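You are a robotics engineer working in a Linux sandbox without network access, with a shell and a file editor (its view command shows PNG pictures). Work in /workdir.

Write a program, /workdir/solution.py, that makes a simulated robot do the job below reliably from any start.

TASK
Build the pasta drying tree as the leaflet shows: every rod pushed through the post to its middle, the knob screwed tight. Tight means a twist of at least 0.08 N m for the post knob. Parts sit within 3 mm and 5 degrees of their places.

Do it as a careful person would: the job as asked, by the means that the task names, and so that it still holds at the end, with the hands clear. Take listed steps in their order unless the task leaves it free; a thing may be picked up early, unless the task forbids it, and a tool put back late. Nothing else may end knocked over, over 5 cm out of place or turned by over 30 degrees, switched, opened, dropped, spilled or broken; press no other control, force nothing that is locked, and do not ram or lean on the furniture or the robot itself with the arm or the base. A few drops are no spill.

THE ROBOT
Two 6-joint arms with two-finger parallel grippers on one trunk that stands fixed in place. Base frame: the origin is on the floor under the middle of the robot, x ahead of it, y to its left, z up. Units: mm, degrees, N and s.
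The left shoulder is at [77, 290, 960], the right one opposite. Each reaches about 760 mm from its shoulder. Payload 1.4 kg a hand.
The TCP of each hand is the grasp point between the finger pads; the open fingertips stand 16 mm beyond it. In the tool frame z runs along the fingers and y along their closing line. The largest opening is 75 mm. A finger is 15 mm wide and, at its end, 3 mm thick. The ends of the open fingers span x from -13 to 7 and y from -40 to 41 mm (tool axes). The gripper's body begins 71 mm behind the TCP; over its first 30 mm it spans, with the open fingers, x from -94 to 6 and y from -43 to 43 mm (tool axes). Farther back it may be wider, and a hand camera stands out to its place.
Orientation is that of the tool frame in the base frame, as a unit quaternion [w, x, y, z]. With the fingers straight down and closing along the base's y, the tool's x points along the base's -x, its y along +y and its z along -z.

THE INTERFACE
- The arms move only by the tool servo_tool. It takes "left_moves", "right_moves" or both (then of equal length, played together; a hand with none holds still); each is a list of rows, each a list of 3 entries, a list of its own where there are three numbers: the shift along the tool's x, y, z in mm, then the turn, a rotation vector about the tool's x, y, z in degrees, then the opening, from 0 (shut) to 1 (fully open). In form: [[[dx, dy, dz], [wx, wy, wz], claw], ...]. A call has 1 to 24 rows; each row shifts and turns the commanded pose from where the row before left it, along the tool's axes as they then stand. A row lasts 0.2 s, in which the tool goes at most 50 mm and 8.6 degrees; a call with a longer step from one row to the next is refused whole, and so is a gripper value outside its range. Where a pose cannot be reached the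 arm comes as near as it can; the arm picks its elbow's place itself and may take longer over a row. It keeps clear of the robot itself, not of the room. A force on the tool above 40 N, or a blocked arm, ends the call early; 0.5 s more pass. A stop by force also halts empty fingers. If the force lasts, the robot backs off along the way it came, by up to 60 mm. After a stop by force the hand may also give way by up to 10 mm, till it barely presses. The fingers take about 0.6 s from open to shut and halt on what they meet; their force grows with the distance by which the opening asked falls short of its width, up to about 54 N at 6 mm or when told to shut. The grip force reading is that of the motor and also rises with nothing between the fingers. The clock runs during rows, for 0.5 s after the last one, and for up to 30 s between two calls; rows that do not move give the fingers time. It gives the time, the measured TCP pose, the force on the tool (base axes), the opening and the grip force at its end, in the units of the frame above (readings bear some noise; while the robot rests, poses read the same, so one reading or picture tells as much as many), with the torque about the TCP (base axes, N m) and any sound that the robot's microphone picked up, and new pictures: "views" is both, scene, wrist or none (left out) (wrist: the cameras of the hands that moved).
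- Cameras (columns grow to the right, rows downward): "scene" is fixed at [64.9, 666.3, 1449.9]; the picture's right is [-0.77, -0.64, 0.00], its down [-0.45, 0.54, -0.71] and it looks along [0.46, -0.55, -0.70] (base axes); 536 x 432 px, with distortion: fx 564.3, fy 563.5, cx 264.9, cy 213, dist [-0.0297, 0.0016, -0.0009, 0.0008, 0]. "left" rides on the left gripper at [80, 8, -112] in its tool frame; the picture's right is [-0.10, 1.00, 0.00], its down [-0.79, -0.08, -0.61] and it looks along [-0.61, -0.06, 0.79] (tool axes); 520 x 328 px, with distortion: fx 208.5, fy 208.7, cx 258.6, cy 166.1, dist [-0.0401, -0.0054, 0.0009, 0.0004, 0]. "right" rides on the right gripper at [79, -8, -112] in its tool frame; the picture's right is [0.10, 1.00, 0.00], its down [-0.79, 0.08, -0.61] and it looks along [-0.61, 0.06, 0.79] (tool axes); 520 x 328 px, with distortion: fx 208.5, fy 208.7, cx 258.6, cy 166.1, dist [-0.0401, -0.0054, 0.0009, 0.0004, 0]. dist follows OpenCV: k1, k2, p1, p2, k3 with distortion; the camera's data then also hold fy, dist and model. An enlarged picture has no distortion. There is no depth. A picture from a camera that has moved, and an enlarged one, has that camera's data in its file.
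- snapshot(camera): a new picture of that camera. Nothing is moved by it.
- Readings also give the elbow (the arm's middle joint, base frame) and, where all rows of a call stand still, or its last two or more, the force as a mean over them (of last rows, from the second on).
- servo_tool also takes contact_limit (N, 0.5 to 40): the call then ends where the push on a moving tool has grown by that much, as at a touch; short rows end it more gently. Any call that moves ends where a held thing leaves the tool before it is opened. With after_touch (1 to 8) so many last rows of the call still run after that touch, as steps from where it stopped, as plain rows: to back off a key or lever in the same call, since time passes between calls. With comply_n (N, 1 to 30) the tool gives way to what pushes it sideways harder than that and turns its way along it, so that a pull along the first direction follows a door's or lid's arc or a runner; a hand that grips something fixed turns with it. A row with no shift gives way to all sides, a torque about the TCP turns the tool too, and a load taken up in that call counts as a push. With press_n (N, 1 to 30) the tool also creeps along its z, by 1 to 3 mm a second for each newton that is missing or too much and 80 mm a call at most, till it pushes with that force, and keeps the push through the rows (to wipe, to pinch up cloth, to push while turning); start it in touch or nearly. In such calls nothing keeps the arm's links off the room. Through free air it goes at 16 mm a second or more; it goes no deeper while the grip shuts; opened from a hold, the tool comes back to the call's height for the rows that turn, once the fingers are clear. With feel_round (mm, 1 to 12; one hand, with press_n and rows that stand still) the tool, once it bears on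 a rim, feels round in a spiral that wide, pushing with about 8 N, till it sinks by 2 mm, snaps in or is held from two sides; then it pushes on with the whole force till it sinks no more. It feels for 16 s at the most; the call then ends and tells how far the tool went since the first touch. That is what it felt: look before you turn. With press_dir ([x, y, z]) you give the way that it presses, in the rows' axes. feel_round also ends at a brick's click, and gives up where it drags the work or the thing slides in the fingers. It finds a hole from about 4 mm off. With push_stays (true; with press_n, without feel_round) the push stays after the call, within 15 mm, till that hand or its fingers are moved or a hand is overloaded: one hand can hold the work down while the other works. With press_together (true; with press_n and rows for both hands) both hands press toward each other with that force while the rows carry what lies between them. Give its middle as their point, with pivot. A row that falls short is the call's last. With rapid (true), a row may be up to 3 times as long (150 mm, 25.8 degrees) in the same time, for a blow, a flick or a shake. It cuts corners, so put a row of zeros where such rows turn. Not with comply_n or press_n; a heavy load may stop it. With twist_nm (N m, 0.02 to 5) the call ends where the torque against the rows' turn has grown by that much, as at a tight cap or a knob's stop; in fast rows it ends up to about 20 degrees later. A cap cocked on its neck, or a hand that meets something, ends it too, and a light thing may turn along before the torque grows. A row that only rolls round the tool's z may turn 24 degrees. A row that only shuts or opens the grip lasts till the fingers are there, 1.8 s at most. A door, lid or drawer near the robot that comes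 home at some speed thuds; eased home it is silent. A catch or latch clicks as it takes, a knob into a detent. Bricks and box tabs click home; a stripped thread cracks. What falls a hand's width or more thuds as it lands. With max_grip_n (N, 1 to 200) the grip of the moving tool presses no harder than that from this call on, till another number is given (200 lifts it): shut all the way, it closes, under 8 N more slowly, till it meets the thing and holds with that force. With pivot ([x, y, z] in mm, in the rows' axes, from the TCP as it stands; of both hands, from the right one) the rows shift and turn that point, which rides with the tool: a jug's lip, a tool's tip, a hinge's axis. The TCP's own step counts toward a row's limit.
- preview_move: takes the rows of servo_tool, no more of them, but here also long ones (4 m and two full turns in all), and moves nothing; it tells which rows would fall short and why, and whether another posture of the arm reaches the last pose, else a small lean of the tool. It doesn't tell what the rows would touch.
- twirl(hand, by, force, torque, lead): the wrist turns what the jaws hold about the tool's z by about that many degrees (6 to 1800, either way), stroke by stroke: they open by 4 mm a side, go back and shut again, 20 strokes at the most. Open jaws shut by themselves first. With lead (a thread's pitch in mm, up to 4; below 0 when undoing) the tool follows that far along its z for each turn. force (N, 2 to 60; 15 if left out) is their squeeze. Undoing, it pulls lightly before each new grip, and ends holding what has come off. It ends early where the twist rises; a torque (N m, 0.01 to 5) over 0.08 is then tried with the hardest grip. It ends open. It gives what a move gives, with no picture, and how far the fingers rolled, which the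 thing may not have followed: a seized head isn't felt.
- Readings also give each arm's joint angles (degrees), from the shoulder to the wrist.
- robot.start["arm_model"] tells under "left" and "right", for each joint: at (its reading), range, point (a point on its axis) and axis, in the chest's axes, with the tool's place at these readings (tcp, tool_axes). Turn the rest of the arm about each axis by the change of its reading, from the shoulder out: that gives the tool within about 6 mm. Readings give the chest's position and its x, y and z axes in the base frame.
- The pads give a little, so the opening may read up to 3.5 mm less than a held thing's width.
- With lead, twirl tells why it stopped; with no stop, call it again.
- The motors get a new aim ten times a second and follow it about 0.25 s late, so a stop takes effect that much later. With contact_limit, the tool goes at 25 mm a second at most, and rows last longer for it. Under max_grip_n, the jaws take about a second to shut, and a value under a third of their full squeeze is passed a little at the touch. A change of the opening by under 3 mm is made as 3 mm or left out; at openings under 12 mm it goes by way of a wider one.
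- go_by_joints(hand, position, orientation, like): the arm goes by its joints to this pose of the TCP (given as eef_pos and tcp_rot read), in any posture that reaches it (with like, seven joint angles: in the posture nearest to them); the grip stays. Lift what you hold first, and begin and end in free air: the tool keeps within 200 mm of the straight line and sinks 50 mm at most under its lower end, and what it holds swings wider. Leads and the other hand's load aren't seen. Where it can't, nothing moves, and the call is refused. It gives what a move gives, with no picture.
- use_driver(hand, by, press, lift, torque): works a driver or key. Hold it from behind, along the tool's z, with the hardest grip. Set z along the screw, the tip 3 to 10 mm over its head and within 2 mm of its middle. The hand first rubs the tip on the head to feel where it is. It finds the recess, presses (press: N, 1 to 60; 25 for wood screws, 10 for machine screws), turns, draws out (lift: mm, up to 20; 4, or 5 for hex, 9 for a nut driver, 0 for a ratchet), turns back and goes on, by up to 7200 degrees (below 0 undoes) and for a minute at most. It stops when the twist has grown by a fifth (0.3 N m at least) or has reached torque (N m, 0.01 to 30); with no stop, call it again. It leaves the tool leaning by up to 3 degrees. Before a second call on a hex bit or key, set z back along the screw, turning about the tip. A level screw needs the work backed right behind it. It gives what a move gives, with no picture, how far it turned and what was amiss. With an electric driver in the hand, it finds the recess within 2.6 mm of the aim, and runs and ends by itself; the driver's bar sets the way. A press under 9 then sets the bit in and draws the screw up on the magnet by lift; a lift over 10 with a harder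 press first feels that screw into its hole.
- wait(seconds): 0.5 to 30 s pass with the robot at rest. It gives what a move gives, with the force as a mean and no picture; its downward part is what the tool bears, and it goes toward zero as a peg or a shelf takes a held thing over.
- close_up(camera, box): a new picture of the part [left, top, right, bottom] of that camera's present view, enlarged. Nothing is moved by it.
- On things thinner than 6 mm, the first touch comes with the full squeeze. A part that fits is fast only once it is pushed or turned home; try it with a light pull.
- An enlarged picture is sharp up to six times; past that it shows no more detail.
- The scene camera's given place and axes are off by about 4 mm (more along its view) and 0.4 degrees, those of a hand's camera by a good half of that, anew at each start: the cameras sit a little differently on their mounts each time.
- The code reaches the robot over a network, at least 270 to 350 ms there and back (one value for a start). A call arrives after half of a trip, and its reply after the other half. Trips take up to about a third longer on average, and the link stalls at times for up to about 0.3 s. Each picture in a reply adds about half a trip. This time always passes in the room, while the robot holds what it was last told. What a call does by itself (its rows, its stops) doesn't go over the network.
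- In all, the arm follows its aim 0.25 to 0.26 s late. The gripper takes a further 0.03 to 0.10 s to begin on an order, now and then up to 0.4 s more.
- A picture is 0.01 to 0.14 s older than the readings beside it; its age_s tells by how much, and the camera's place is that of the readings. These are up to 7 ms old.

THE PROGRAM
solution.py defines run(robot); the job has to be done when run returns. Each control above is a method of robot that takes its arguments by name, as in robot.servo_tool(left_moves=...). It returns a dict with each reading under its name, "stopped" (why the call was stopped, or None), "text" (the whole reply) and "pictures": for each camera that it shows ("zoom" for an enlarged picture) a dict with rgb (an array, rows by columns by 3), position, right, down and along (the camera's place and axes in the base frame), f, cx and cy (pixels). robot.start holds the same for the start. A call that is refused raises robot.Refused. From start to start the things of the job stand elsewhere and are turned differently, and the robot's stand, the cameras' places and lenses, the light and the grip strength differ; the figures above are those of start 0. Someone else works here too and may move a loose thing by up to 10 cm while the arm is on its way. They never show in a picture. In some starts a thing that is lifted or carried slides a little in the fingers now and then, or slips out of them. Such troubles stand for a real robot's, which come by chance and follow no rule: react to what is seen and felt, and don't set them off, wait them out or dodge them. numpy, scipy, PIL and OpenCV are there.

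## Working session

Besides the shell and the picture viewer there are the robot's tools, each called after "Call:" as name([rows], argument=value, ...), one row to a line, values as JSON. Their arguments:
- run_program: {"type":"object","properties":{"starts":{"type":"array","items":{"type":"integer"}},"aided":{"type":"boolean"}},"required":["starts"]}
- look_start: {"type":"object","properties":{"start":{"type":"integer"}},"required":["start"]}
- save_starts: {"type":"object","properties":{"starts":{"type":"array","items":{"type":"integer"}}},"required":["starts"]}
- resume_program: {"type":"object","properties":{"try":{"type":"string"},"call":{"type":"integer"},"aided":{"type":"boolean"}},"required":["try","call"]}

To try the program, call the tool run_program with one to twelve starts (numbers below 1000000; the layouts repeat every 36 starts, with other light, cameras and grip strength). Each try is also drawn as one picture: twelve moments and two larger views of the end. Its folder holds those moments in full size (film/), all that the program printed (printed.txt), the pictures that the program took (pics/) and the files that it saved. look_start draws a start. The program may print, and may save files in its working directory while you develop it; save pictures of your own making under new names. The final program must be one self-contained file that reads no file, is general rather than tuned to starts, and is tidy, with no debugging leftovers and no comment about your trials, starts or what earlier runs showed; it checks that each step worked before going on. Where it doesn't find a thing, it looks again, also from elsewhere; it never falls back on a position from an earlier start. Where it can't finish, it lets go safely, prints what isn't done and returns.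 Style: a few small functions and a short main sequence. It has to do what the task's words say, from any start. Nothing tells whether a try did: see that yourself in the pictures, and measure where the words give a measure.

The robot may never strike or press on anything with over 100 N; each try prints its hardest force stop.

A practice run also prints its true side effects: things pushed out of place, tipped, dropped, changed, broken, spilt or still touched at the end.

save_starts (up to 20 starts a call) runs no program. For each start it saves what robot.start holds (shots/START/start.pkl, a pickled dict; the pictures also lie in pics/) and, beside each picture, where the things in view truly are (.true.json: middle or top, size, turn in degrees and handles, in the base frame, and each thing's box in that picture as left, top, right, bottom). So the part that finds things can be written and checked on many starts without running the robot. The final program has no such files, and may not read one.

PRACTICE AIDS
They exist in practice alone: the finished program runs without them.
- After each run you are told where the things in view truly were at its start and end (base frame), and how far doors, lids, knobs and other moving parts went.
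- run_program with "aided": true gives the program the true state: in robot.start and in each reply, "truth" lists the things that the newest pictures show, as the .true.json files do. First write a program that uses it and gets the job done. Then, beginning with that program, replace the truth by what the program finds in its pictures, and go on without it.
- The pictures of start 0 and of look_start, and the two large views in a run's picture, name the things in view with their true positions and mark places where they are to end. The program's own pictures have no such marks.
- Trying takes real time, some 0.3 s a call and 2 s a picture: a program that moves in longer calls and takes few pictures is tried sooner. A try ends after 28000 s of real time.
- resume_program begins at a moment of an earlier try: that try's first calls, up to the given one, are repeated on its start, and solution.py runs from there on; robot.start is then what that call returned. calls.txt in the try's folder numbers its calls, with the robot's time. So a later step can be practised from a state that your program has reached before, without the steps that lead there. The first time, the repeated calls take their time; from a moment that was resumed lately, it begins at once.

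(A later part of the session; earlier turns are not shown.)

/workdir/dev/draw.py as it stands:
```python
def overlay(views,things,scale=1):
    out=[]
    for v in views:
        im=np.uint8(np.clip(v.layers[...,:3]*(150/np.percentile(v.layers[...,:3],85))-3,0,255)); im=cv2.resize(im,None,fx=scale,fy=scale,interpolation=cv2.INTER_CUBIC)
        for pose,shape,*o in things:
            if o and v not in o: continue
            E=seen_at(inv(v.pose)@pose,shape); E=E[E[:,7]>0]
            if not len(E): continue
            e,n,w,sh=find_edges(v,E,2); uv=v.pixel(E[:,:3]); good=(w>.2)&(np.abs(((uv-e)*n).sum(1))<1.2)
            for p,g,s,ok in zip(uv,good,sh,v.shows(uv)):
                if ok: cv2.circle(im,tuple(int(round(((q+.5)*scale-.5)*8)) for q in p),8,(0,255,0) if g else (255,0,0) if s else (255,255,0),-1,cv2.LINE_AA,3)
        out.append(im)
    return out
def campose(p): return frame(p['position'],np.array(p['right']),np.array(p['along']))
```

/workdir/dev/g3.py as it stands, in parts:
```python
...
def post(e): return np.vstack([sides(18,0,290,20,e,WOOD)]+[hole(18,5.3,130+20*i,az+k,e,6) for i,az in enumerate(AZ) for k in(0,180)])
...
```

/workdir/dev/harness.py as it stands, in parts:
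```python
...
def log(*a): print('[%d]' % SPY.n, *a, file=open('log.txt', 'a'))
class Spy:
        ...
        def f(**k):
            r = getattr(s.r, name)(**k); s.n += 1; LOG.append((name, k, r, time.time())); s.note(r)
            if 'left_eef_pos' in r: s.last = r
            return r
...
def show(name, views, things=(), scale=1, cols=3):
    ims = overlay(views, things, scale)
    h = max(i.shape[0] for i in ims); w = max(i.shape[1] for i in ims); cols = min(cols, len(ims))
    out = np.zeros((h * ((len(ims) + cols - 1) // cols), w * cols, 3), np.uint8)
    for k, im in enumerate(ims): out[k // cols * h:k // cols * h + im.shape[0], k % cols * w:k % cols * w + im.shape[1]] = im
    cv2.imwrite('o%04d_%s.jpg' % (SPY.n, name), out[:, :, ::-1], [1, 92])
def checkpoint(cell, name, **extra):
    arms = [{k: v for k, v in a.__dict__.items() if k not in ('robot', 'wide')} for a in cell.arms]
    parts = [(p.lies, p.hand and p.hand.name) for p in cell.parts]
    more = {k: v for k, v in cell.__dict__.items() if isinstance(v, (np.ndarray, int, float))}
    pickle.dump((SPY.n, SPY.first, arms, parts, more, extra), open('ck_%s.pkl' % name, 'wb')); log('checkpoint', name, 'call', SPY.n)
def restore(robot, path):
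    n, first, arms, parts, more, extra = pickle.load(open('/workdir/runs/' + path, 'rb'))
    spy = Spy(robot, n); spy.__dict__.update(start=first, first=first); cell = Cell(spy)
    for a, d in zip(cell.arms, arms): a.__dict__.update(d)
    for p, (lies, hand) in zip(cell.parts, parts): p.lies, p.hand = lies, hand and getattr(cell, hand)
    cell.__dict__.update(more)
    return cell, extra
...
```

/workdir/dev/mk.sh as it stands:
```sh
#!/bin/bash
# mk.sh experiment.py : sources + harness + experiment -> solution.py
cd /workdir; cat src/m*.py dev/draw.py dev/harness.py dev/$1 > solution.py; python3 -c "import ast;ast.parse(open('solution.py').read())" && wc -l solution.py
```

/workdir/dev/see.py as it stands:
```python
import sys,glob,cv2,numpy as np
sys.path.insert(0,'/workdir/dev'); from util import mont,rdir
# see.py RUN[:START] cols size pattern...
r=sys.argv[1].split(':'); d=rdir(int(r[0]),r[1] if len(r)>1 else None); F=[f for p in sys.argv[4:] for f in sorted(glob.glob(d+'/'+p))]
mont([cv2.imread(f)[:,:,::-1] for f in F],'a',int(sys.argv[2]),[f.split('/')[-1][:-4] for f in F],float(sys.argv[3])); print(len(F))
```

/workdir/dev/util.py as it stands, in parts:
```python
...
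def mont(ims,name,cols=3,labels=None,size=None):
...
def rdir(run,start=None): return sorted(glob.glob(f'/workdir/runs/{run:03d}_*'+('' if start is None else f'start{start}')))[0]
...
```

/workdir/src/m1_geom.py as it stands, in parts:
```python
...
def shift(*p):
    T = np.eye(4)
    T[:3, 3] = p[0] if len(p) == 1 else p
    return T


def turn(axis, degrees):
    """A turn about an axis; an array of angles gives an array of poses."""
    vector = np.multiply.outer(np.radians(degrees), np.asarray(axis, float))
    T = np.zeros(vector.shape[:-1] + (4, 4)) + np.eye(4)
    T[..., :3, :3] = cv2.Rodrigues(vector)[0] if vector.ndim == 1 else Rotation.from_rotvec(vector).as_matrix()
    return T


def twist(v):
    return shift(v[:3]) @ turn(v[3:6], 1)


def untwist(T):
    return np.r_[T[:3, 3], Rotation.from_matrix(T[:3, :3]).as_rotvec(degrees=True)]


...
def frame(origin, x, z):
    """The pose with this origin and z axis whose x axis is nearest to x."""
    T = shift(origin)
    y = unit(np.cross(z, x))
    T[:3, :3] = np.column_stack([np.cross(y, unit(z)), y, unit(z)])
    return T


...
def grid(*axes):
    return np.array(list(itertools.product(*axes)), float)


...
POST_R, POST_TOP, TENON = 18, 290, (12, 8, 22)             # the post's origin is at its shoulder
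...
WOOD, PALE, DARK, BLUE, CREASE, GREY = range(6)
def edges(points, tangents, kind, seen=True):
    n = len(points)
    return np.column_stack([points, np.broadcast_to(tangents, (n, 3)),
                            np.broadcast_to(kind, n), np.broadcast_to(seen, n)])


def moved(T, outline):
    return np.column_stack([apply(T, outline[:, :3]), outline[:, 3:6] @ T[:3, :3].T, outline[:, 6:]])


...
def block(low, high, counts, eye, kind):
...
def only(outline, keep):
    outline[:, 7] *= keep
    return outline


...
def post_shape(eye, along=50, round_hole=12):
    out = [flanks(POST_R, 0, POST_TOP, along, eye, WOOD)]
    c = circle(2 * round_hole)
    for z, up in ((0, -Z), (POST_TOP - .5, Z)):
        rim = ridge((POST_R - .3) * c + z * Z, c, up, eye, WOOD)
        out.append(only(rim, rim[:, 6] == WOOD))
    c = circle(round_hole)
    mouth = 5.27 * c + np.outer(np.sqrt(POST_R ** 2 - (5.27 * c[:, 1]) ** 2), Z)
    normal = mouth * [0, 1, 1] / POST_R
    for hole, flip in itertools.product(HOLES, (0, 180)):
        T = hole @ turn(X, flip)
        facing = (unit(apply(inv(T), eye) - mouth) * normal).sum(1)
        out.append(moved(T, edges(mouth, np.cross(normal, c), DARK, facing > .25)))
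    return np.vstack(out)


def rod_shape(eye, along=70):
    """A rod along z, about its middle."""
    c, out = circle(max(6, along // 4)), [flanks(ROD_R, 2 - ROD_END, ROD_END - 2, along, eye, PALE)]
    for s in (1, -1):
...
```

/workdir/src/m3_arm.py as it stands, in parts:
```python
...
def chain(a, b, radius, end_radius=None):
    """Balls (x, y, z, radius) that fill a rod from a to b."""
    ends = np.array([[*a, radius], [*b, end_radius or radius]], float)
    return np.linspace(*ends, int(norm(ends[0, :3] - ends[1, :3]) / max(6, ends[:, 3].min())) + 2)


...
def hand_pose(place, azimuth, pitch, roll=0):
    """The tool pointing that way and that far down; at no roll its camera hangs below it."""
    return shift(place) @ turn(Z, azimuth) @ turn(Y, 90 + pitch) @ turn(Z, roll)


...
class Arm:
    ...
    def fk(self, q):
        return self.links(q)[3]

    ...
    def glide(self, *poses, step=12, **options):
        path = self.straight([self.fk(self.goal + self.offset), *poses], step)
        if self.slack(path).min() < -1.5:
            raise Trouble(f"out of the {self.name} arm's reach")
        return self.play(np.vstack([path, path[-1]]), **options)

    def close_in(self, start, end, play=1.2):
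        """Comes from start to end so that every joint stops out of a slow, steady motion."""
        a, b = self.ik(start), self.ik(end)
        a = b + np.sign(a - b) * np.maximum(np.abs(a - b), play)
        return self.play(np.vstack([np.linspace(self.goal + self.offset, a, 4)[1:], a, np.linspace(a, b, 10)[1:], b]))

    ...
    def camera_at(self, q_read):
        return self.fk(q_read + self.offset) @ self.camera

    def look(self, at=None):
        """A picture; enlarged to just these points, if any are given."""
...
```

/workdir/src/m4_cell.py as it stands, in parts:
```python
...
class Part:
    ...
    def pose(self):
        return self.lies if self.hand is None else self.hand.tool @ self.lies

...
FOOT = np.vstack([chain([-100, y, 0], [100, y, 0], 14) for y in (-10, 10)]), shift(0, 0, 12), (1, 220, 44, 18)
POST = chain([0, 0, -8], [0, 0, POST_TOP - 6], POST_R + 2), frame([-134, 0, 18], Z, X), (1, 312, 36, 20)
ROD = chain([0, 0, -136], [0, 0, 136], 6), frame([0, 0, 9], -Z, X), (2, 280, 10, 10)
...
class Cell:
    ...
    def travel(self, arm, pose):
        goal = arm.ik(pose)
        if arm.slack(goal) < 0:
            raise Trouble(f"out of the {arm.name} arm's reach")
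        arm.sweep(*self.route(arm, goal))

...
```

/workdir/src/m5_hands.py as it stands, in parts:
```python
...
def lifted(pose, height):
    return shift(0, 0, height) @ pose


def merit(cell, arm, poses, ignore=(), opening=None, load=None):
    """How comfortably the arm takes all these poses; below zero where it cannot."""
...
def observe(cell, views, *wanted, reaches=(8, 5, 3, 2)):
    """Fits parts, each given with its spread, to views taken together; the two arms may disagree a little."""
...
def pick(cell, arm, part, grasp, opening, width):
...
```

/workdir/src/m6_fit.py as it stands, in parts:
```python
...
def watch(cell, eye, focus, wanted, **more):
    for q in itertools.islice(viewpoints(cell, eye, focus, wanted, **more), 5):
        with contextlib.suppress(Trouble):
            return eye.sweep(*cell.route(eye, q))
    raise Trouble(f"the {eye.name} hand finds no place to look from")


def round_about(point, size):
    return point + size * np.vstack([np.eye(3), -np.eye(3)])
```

```bash
cd /workdir; cat > dev/e8.py <<'EOF'
def goal(arm): return arm.fk(arm.goal + arm.offset)
@guarded
def run(robot):
    cell, _ = restore(robot, '015_start0/ck_feet.pkl'); arm, eye = cell.left, cell.right; lower, cross, post = cell.lower, cell.cross, cell.post
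    opts = []
    for h, lean, around, spin in itertools.product((68,), (-10, 0, 10, 20), (15, 20, 25), (0, 180)):
        g = turn(Z, around) @ hand_pose([0, 0, h], 180, lean) @ shift(0, 0, -8)
        P = post.pose @ g; Q = lower.pose @ shift(0, 0, 12) @ turn(Z, spin) @ g
        m = (merit(cell, arm, [P, P @ shift(0, 0, -60)], [post], 50), merit(cell, arm, [Q, lifted(Q, 50)], [post], 40))
        opts.append((min(m), m, h, lean, around, spin, g))
    opts.sort(key=lambda o: -o[0])
    for o in opts[:8]: log(np.array(o[1]), o[2:-1])
    spin, g = opts[0][-2:]
    pick(cell, arm, post, g, 52, 36)
    home = lower.pose @ shift(0, 0, 12) @ turn(Z, spin)
    cell.travel(arm, lifted(home @ inv(post.lies), 60))
    arm.glide(lifted(home @ inv(post.lies), 36), step=4)
    focus = lower.pose[:3, 3] + 22 * Z
    watch(cell, eye, focus, [turn(Z, a)[:3, :3] @ (lower.pose[:3, 0] + .5 * Z) for a in (45, 135, 225, 315)])
    log('eye', eye.camera_at(eye.q_read)[:3, 3] - focus)
    checkpoint(cell, 'post', spin=spin)
    V = [arm.look(), eye.look(), eye.look(round_about(focus, 30)), arm.look(round_about(focus, 30))]
    show('hover', V, [(p.pose, p.shape) for p in (cell.lower, cell.cross, post)], 1.5, 2)
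EOF
dev/mk.sh e8.py
```

```text
1072 solution.py
```

Call:
resume_program(try="015_start0", call=82, aided=true)

```text
start 0: the program ran to its end; ended at 233 s after 13 calls; force stops 0; side effects: pasta post is still touched; picture: runs/016_start0/film.png
truly, at the start (base frame, mm): lower foot middle [411.0, 28.0, 764.0], turned 4.0 degrees; cross foot middle [450.0, 241.0, 764.0], turned 10.0 degrees; drilled post middle [622.0, 46.0, 774.0], turned -138.0 degrees; drying rod middle [488.0, 398.0, 765.0], turned -1.0 degrees; drying rod middle [487.0, 358.0, 765.0], turned -1.0 degrees; drying rod middle [487.0, 318.0, 765.0], turned -1.0 degrees; drying rod middle [482.0, -152.0, 765.0], turned -1.0 degrees; drying rod middle [481.0, -192.0, 765.0], turned -1.0 degrees; drying rod middle [481.0, -232.0, 765.0], turned -1.0 degrees; drying rod middle [480.0, -272.0, 765.0], turned -1.0 degrees; drying rod middle [480.0, -312.0, 765.0], turned -1.0 degrees; post knob middle [397.0, -80.0, 771.0], turned 164.0 degrees; dowel board middle [484.0, 43.0, 757.0], turned -91.0 degrees
truly, at the end (base frame, mm): lower foot middle [417.0, 43.0, 764.0], turned -30.0 degrees; cross foot middle [418.0, 43.0, 764.0], turned -120.0 degrees; drilled post middle [420.0, 43.0, 938.0], turned -32.0 degrees; drying rod middle [488.0, 398.0, 765.0], turned -1.0 degrees; drying rod middle [487.0, 358.0, 765.0], turned -1.0 degrees; drying rod middle [487.0, 318.0, 765.0], turned -1.0 degrees; drying rod middle [482.0, -152.0, 765.0], turned -1.0 degrees; drying rod middle [481.0, -192.0, 765.0], turned -1.0 degrees; drying rod middle [481.0, -232.0, 765.0], turned -1.0 degrees; drying rod middle [480.0, -272.0, 765.0], turned -1.0 degrees; drying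 rod middle [480.0, -312.0, 765.0], turned -1.0 degrees; post knob middle [397.0, -80.0, 771.0], turned 164.0 degrees; dowel board middle [484.0, 43.0, 757.0], turned -91.0 degrees; drying tree leaflet middle [810.0, 208.0, 873.0], turned -86.0 degrees
```

```bash
cd /workdir; cat runs/016_start0/log.txt | cut -c1-260; ls runs/016_start0; python3 dev/see.py 16 1 1 'o*hover*'
```

```text
[82] [12.12  8.99] (68, 10, 25, 180)
[82] [ 10.94 -99.  ] (68, -10, 15, 0)
[82] [ 10.94 -99.  ] (68, -10, 15, 180)
[82] [ 24.81 -99.  ] (68, -10, 20, 0)
[82] [ 24.81 -99.  ] (68, -10, 20, 180)
[82] [ 20.55 -99.  ] (68, -10, 25, 0)
[82] [ 20.55 -99.  ] (68, -10, 25, 180)
[82] [-99 -99] (68, 0, 15, 0)
[84] measure post [-0.59 -1.19 -5.7   0.09  0.12  0.4 ] 122 0.94
[85] at grasp [-0.51  1.21  0.5   0.14 -0.04  0.11]
[86] width 35.4
[91] eye [  32.58 -179.1    46.54]
[91] checkpoint post call 91
calls.txt
ck_post.pkl
film
film.png
log.pkl
log.txt
o0084_post.jpg
o0095_hover.jpg
pics
printed.txt
solution.py
1
```

View /workdir/pics/a.png

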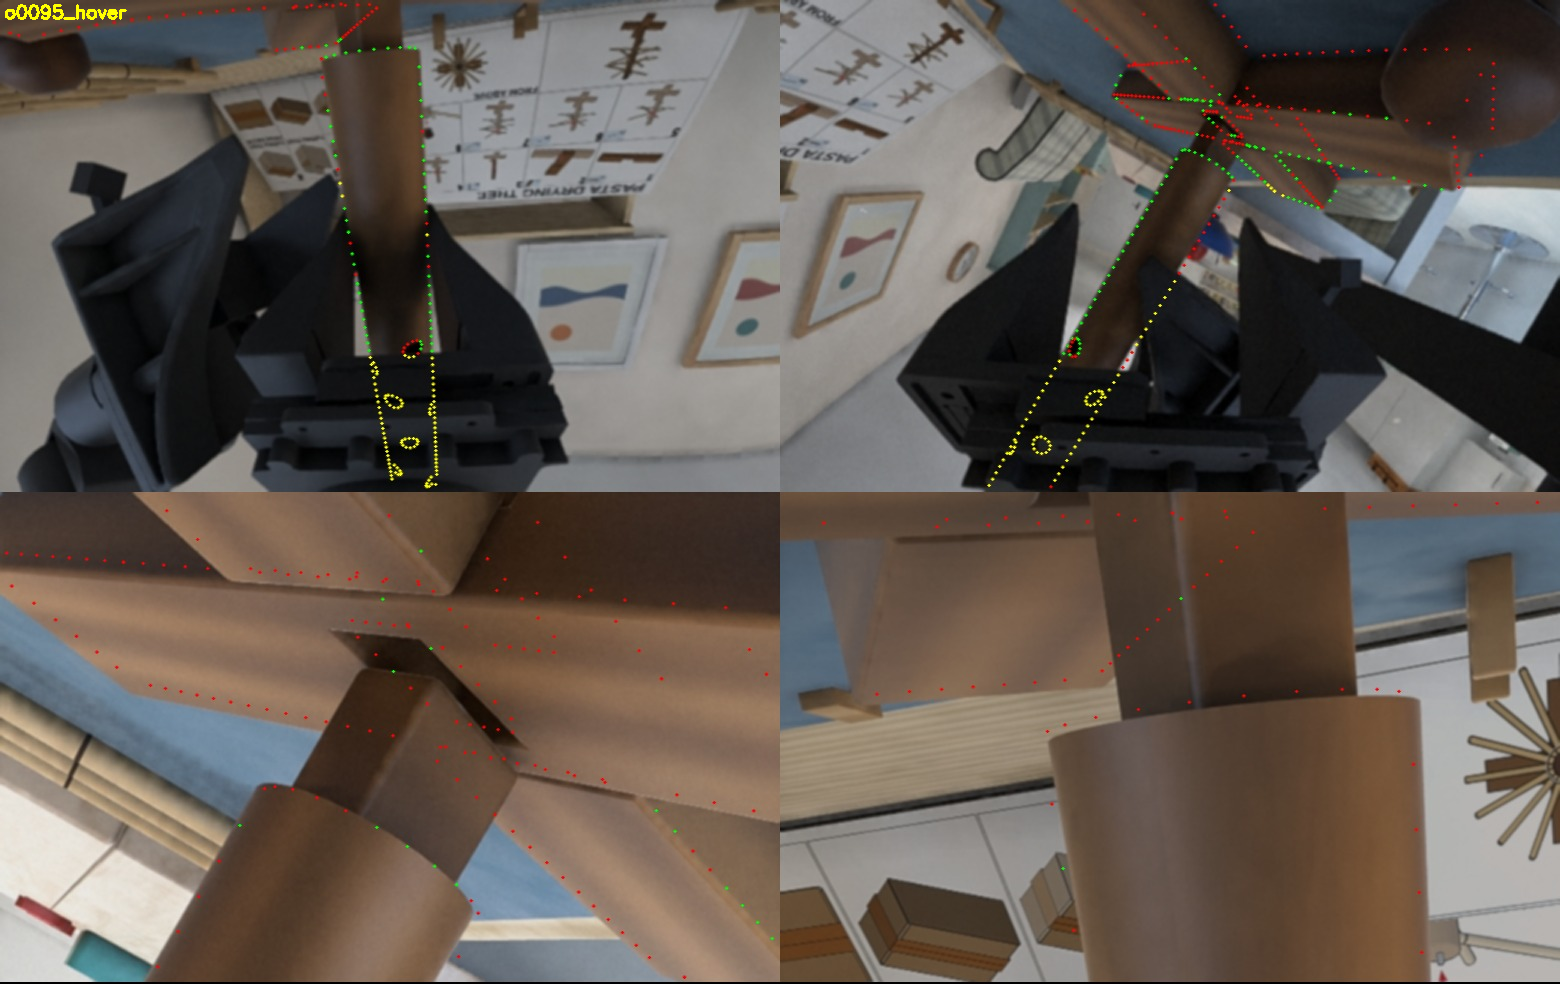

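```bash
cd /workdir; python3 - <<'EOF'
import re
p='src/m1_geom.py'; s=open(p).read()
s=s.replace('''        out.append(moved(T, edges(mouth, np.cross(normal, c), DARK, facing > .25)))
    return np.vstack(out)
''','''        out.append(moved(T, edges(mouth, np.cross(normal, c), DARK, facing > .25)))
    tenon = block([-11.8, -7.8, -21.8], [11.8, 7.8, 0], (round_hole // 2,) * 3, eye, WOOD)
    ray = eye - tenon[:, :3]
    at_shoulder = tenon[:, :2] - ray[:, :2] * tenon[:, 2:3] / ray[:, 2:]
    out.append(only(tenon, (tenon[:, 2] < -.5) & ((eye[2] < 0) | (norm(at_shoulder, axis=1) > POST_R + 1))))
    return np.vstack(out)
''')
open(p,'w').write(s)
p='src/m4_cell.py'; s=open(p).read()
s=s.replace('''POST = chain([0, 0, -8], [0, 0, POST_TOP - 6], POST_R + 2), frame([-134, 0, 18], Z, X), (1, 312, 36, 20)''',
'''POST = (np.vstack([grid([0], [0], np.arange(12, POST_TOP, 12), [POST_R + 1]), grid((-4, 4), [0], (-14, -4), [9])]),
        frame([-134, 0, 18], Z, X), (1, 312, 36, 20))''')
open(p,'w').write(s)
EOF
cat > dev/e9.py <<'EOF'
def goal(arm): return arm.fk(arm.goal + arm.offset)
@guarded
def run(robot):
    cell, x = restore(robot, '016_start0/ck_post.pkl'); arm, eye = cell.left, cell.right; lower, cross, post = cell.lower, cell.cross, cell.post
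    focus = lower.pose[:3, 3] + 22 * Z
    base = shift(0, 0, 12) @ turn(Z, 90 + x['spin'])
    V = [eye.look()]
    def rel(views, reaches=(8, 5, 3, 2)):
        observe(cell, views, (cross, (4, 4, 2, .5, .5, 2)), (post, (3, 3, 3, 1.5, 1.5, 3)), reaches=reaches)
        return untwist(inv(cross.pose @ base) @ post.pose @ shift(0, 0, -22))
    def see(): return rel([arm.look(), eye.look(), eye.look(round_about(focus, 36))])
    log('wide', rel([arm.look(), eye.look()], (10, 6, 3, 2)))
    for off in ([0, 0], [0, 0], [1.5, 0], [0, 1.5], [-1.5, -1.5]):
        log('see', see())
        lags = []
        for k in range(10):
            want = cross.pose @ base @ shift(*off, 22 + 3) @ inv(post.lies)
            g = want @ twist(np.mean(lags or [untwist(inv(arm.tool) @ goal(arm))], 0))
            arm.close_in(lifted(g, 12), g); lags.append(untwist(inv(arm.tool) @ g))
            e = untwist(inv(cross.pose @ base) @ post.pose @ shift(0, 0, -22)); log('  by readings', e)
            if np.abs(e[:2] - off).max() < .6: break
        log('hover', see())
        arm.glide(lifted(g, -10), step=2); r = see(); log('down', r, arm.force)
        arm.glide(lifted(g, 8), step=3)
EOF
dev/mk.sh e9.py
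```

```text
1078 solution.py
```

Call:
resume_program(try="016_start0", call=91, aided=true)

```text
start 0: the program ran to its end; ended at 369 s after 81 calls; force stops 0; side effects: pasta post is still touched; picture: runs/017_start0/film.png
truly, at the start (base frame, mm): lower foot middle [411.0, 28.0, 764.0], turned 4.0 degrees; cross foot middle [450.0, 241.0, 764.0], turned 10.0 degrees; drilled post middle [622.0, 46.0, 774.0], turned -138.0 degrees; drying rod middle [488.0, 398.0, 765.0], turned -1.0 degrees; drying rod middle [487.0, 358.0, 765.0], turned -1.0 degrees; drying rod middle [487.0, 318.0, 765.0], turned -1.0 degrees; drying rod middle [482.0, -152.0, 765.0], turned -1.0 degrees; drying rod middle [481.0, -192.0, 765.0], turned -1.0 degrees; drying rod middle [481.0, -232.0, 765.0], turned -1.0 degrees; drying rod middle [480.0, -272.0, 765.0], turned -1.0 degrees; drying rod middle [480.0, -312.0, 765.0], turned -1.0 degrees; post knob middle [397.0, -80.0, 771.0], turned 164.0 degrees; dowel board middle [484.0, 43.0, 757.0], turned -91.0 degrees
truly, at the end (base frame, mm): lower foot middle [421.0, 40.0, 764.0], turned -29.0 degrees; cross foot middle [422.0, 40.0, 764.0], turned -119.0 degrees; drilled post middle [420.0, 39.0, 954.0], turned -27.0 degrees; drying rod middle [488.0, 398.0, 765.0], turned -1.0 degrees; drying rod middle [487.0, 358.0, 765.0], turned -1.0 degrees; drying rod middle [487.0, 318.0, 765.0], turned -1.0 degrees; drying rod middle [482.0, -152.0, 765.0], turned -1.0 degrees; drying rod middle [481.0, -192.0, 765.0], turned -1.0 degrees; drying rod middle [481.0, -232.0, 765.0], turned -1.0 degrees; drying rod middle [480.0, -272.0, 765.0], turned -1.0 degrees; drying rod middle [480.0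, -312.0, 765.0], turned -1.0 degrees; post knob middle [397.0, -80.0, 771.0], turned 164.0 degrees; dowel board middle [484.0, 43.0, 757.0], turned -91.0 degrees; drying tree leaflet middle [810.0, 208.0, 873.0], turned -86.0 degrees
```

```bash
cd /workdir; cat runs/017_start0/log.txt | sed 's/\[.cross foot., .post.\] \[.*\] \[(/[(/' | cut -c1-200; ls runs/017_start0
```

```text
[94] observe [(19, 0.86), (62, 0.77), (81, 0.84), (86, 0.91)]
[94] wide [ 7.25 -2.67  0.95 -0.59 -3.43 -0.48]
[97] observe [(21, 0.84), (66, 0.82), (140, 0.79), (120, 0.85)]
[97] see [ 7.59 -3.19  0.81 -0.59 -3.16 -1.6 ]
[98]   by readings [ 2.15 -1.28  0.05 -0.42 -0.63 -0.1 ]
[99]   by readings [ 1.3  -0.24  2.96 -0.03  0.12  0.22]
[100]   by readings [-0.58  0.72  1.49  0.23 -0.09 -0.34]
[101]   by readings [ 0.25 -0.99  3.75 -0.36 -0.24  0.02]
[102]   by readings [-1.2   0.35  3.36 -0.02  0.3   0.16]
[103]   by readings [-0.9  -0.65  2.74 -0.01  0.13  0.06]
[104]   by readings [-0.59  0.33  2.65 -0.15  0.06 -0.11]
[107] observe [(4, 0.57), (65, 0.8), (134, 0.77), (92, 0.66)]
[107] hover [-1.68  2.32  0.43  0.45  0.27  1.33]
[111] observe [(12, 0.6), (66, 0.81), (124, 0.75), (113, 0.83)]
[111] down [-0.15 -0.31 -0.84  0.45  1.16  0.7 ] [-1.   1.8  1.3]
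[115] observe [(0, 0.0), (68, 0.84), (142, 0.74), (116, 0.91)]
[115] see [ 2.75 -0.95 10.28  0.32  0.12 -0.55]
[116]   by readings [ 1.36 -0.92  2.28 -0.61 -0.6  -0.34]
[117]   by readings [-1.64  1.    2.67  0.57  0.69  0.25]
[118]   by readings [ 0.05 -0.39  3.07 -0.25 -0.13 -0.03]
[121] observe [(5, 1.0), (65, 0.79), (131, 0.74), (109, 0.83)]
[121] hover [ 0.24 -1.96  3.21 -0.34 -0.15  0.99]
[125] observe [(7, 0.5), (62, 0.77), (121, 0.72), (109, 0.78)]
[125] down [-1.47 -0.28 -0.39  0.1   0.7   1.61] [-0.1  0.6  1. ]
[129] observe [(0, 0.0), (70, 0.85), (150, 0.77), (108, 0.86)]
[129] see [ 1.22 -1.7  11.92 -0.38  0.01  0.01]
[130]   by readings [ 1.09  1.16  1.61  0.6   0.28 -0.07]
[131]   by readings [ 2.24 -1.44  4.17 -0.66 -0.52  0.11]
[132]   by readings [ 1.63  0.64  2.7   0.26 -0.08 -0.29]
[133]   by readings [ 1.91  0.26  2.43 -0.05 -0.28  0.17]
[136] observe [(5, 0.36), (67, 0.84), (138, 0.8), (82, 0.6)]
[136] hover [-0.27  2.68  0.65  0.22  0.02  1.27]
[140] observe [(12, 0.36), (64, 0.8), (127, 0.77), (90, 0.78)]
[140] down [ 0.1  -0.71 -1.43  0.09  0.82  1.02] [-1.4  0.4  1.3]
[144] observe [(0, 0.0), (70, 0.84), (155, 0.81), (111, 0.89)]
[144] see [ 2.41 -1.62 12.94 -0.15  0.13  0.42]
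[145]   by readings [-1.71  5.24  1.46  0.55  0.31 -0.9 ]
[146]   by readings [ 2.21 -1.14  2.74 -0.97 -0.69  0.14]
[147]   by readings [-0.35  2.25  1.99  0.21  0.25 -0.04]
[148]   by readings [-0.24  0.72  2.14  0.09 -0.09  0.17]
[149]   by readings [ 0.03  1.78  2.65 -0.16 -0.39 -0.28]
[152] observe [(6, 0.5), (67, 0.85), (135, 0.79), (84, 0.63)]
[152] hover [-0.85  2.79  0.71 -0.04 -0.16  0.22]
[156] observe [(7, 0.19), (63, 0.79), (97, 0.61), (79, 0.59)]
[156] down [-7.    4.65 -3.1   0.68  0.71  0.37] [-0.8  2.4  0.8]
[160] observe [(0, 0.0), (66, 0.82), (133, 0.72), (75, 0.56)]
[160] see [-2.13  2.7   8.3   0.1  -0.61  1.87]
[161]   by readings [-0.54 -3.15  0.86 -0.15 -0.41  0.07]
[162]   by readings [-0.38 -1.76  5.13 -0.03  0.2   0.22]
[163]   by readings [-2.64 -0.94  2.48  0.21  0.16 -0.09]
[164]   by readings [-1.39 -1.39  2.49 -0.15 -0.22  0.01]
[167] observe [(4, 1.0), (68, 0.83), (125, 0.72), (71, 0.55)]
[167] hover [-1.98 -0.67  3.3  -0.12 -0.19  2.12]
[171] observe [(13, 0.41), (65, 0.82), (127, 0.77), (91, 0.76)]
[171] down [ 0.25 -2.17 -1.36 -0.23  0.79  2.46] [-1.5  0.3  1.6]
calls.txt
film
film.png
log.pkl
log.txt
o0094_obs.jpg
o0097_obs.jpg
o0107_obs.jpg
o0111_obs.jpg
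o0115_obs.jpg
o0121_obs.jpg
o0125_obs.jpg
o0129_obs.jpg
o0136_obs.jpg
o0140_obs.jpg
o0144_obs.jpg
o0152_obs.jpg
o0156_obs.jpg
o0160_obs.jpg
o0167_obs.jpg
o0171_obs.jpg
pics
printed.txt
solution.py
```

```bash
cd /workdir; cat > dev/t19.py <<'EOF'
import sys; from lib import *
# crop one tile out of several obs pictures: t19.py run tile names...
d=rdir(int(sys.argv[1])); k=int(sys.argv[2]); F=[f for p in sys.argv[3:] for f in sorted(glob.glob(d+'/'+p))]
mont([cv2.imread(f)[:492,780*k:780*k+780,::-1] for f in F],'a',2,[f[-14:] for f in F],.9)
EOF
cd dev; python3 t19.py 17 2 'o0107*' 'o0111*' 'o0121*' 'o0125*' 'o0136*' 'o0140*'
```

```text
(no output)
```

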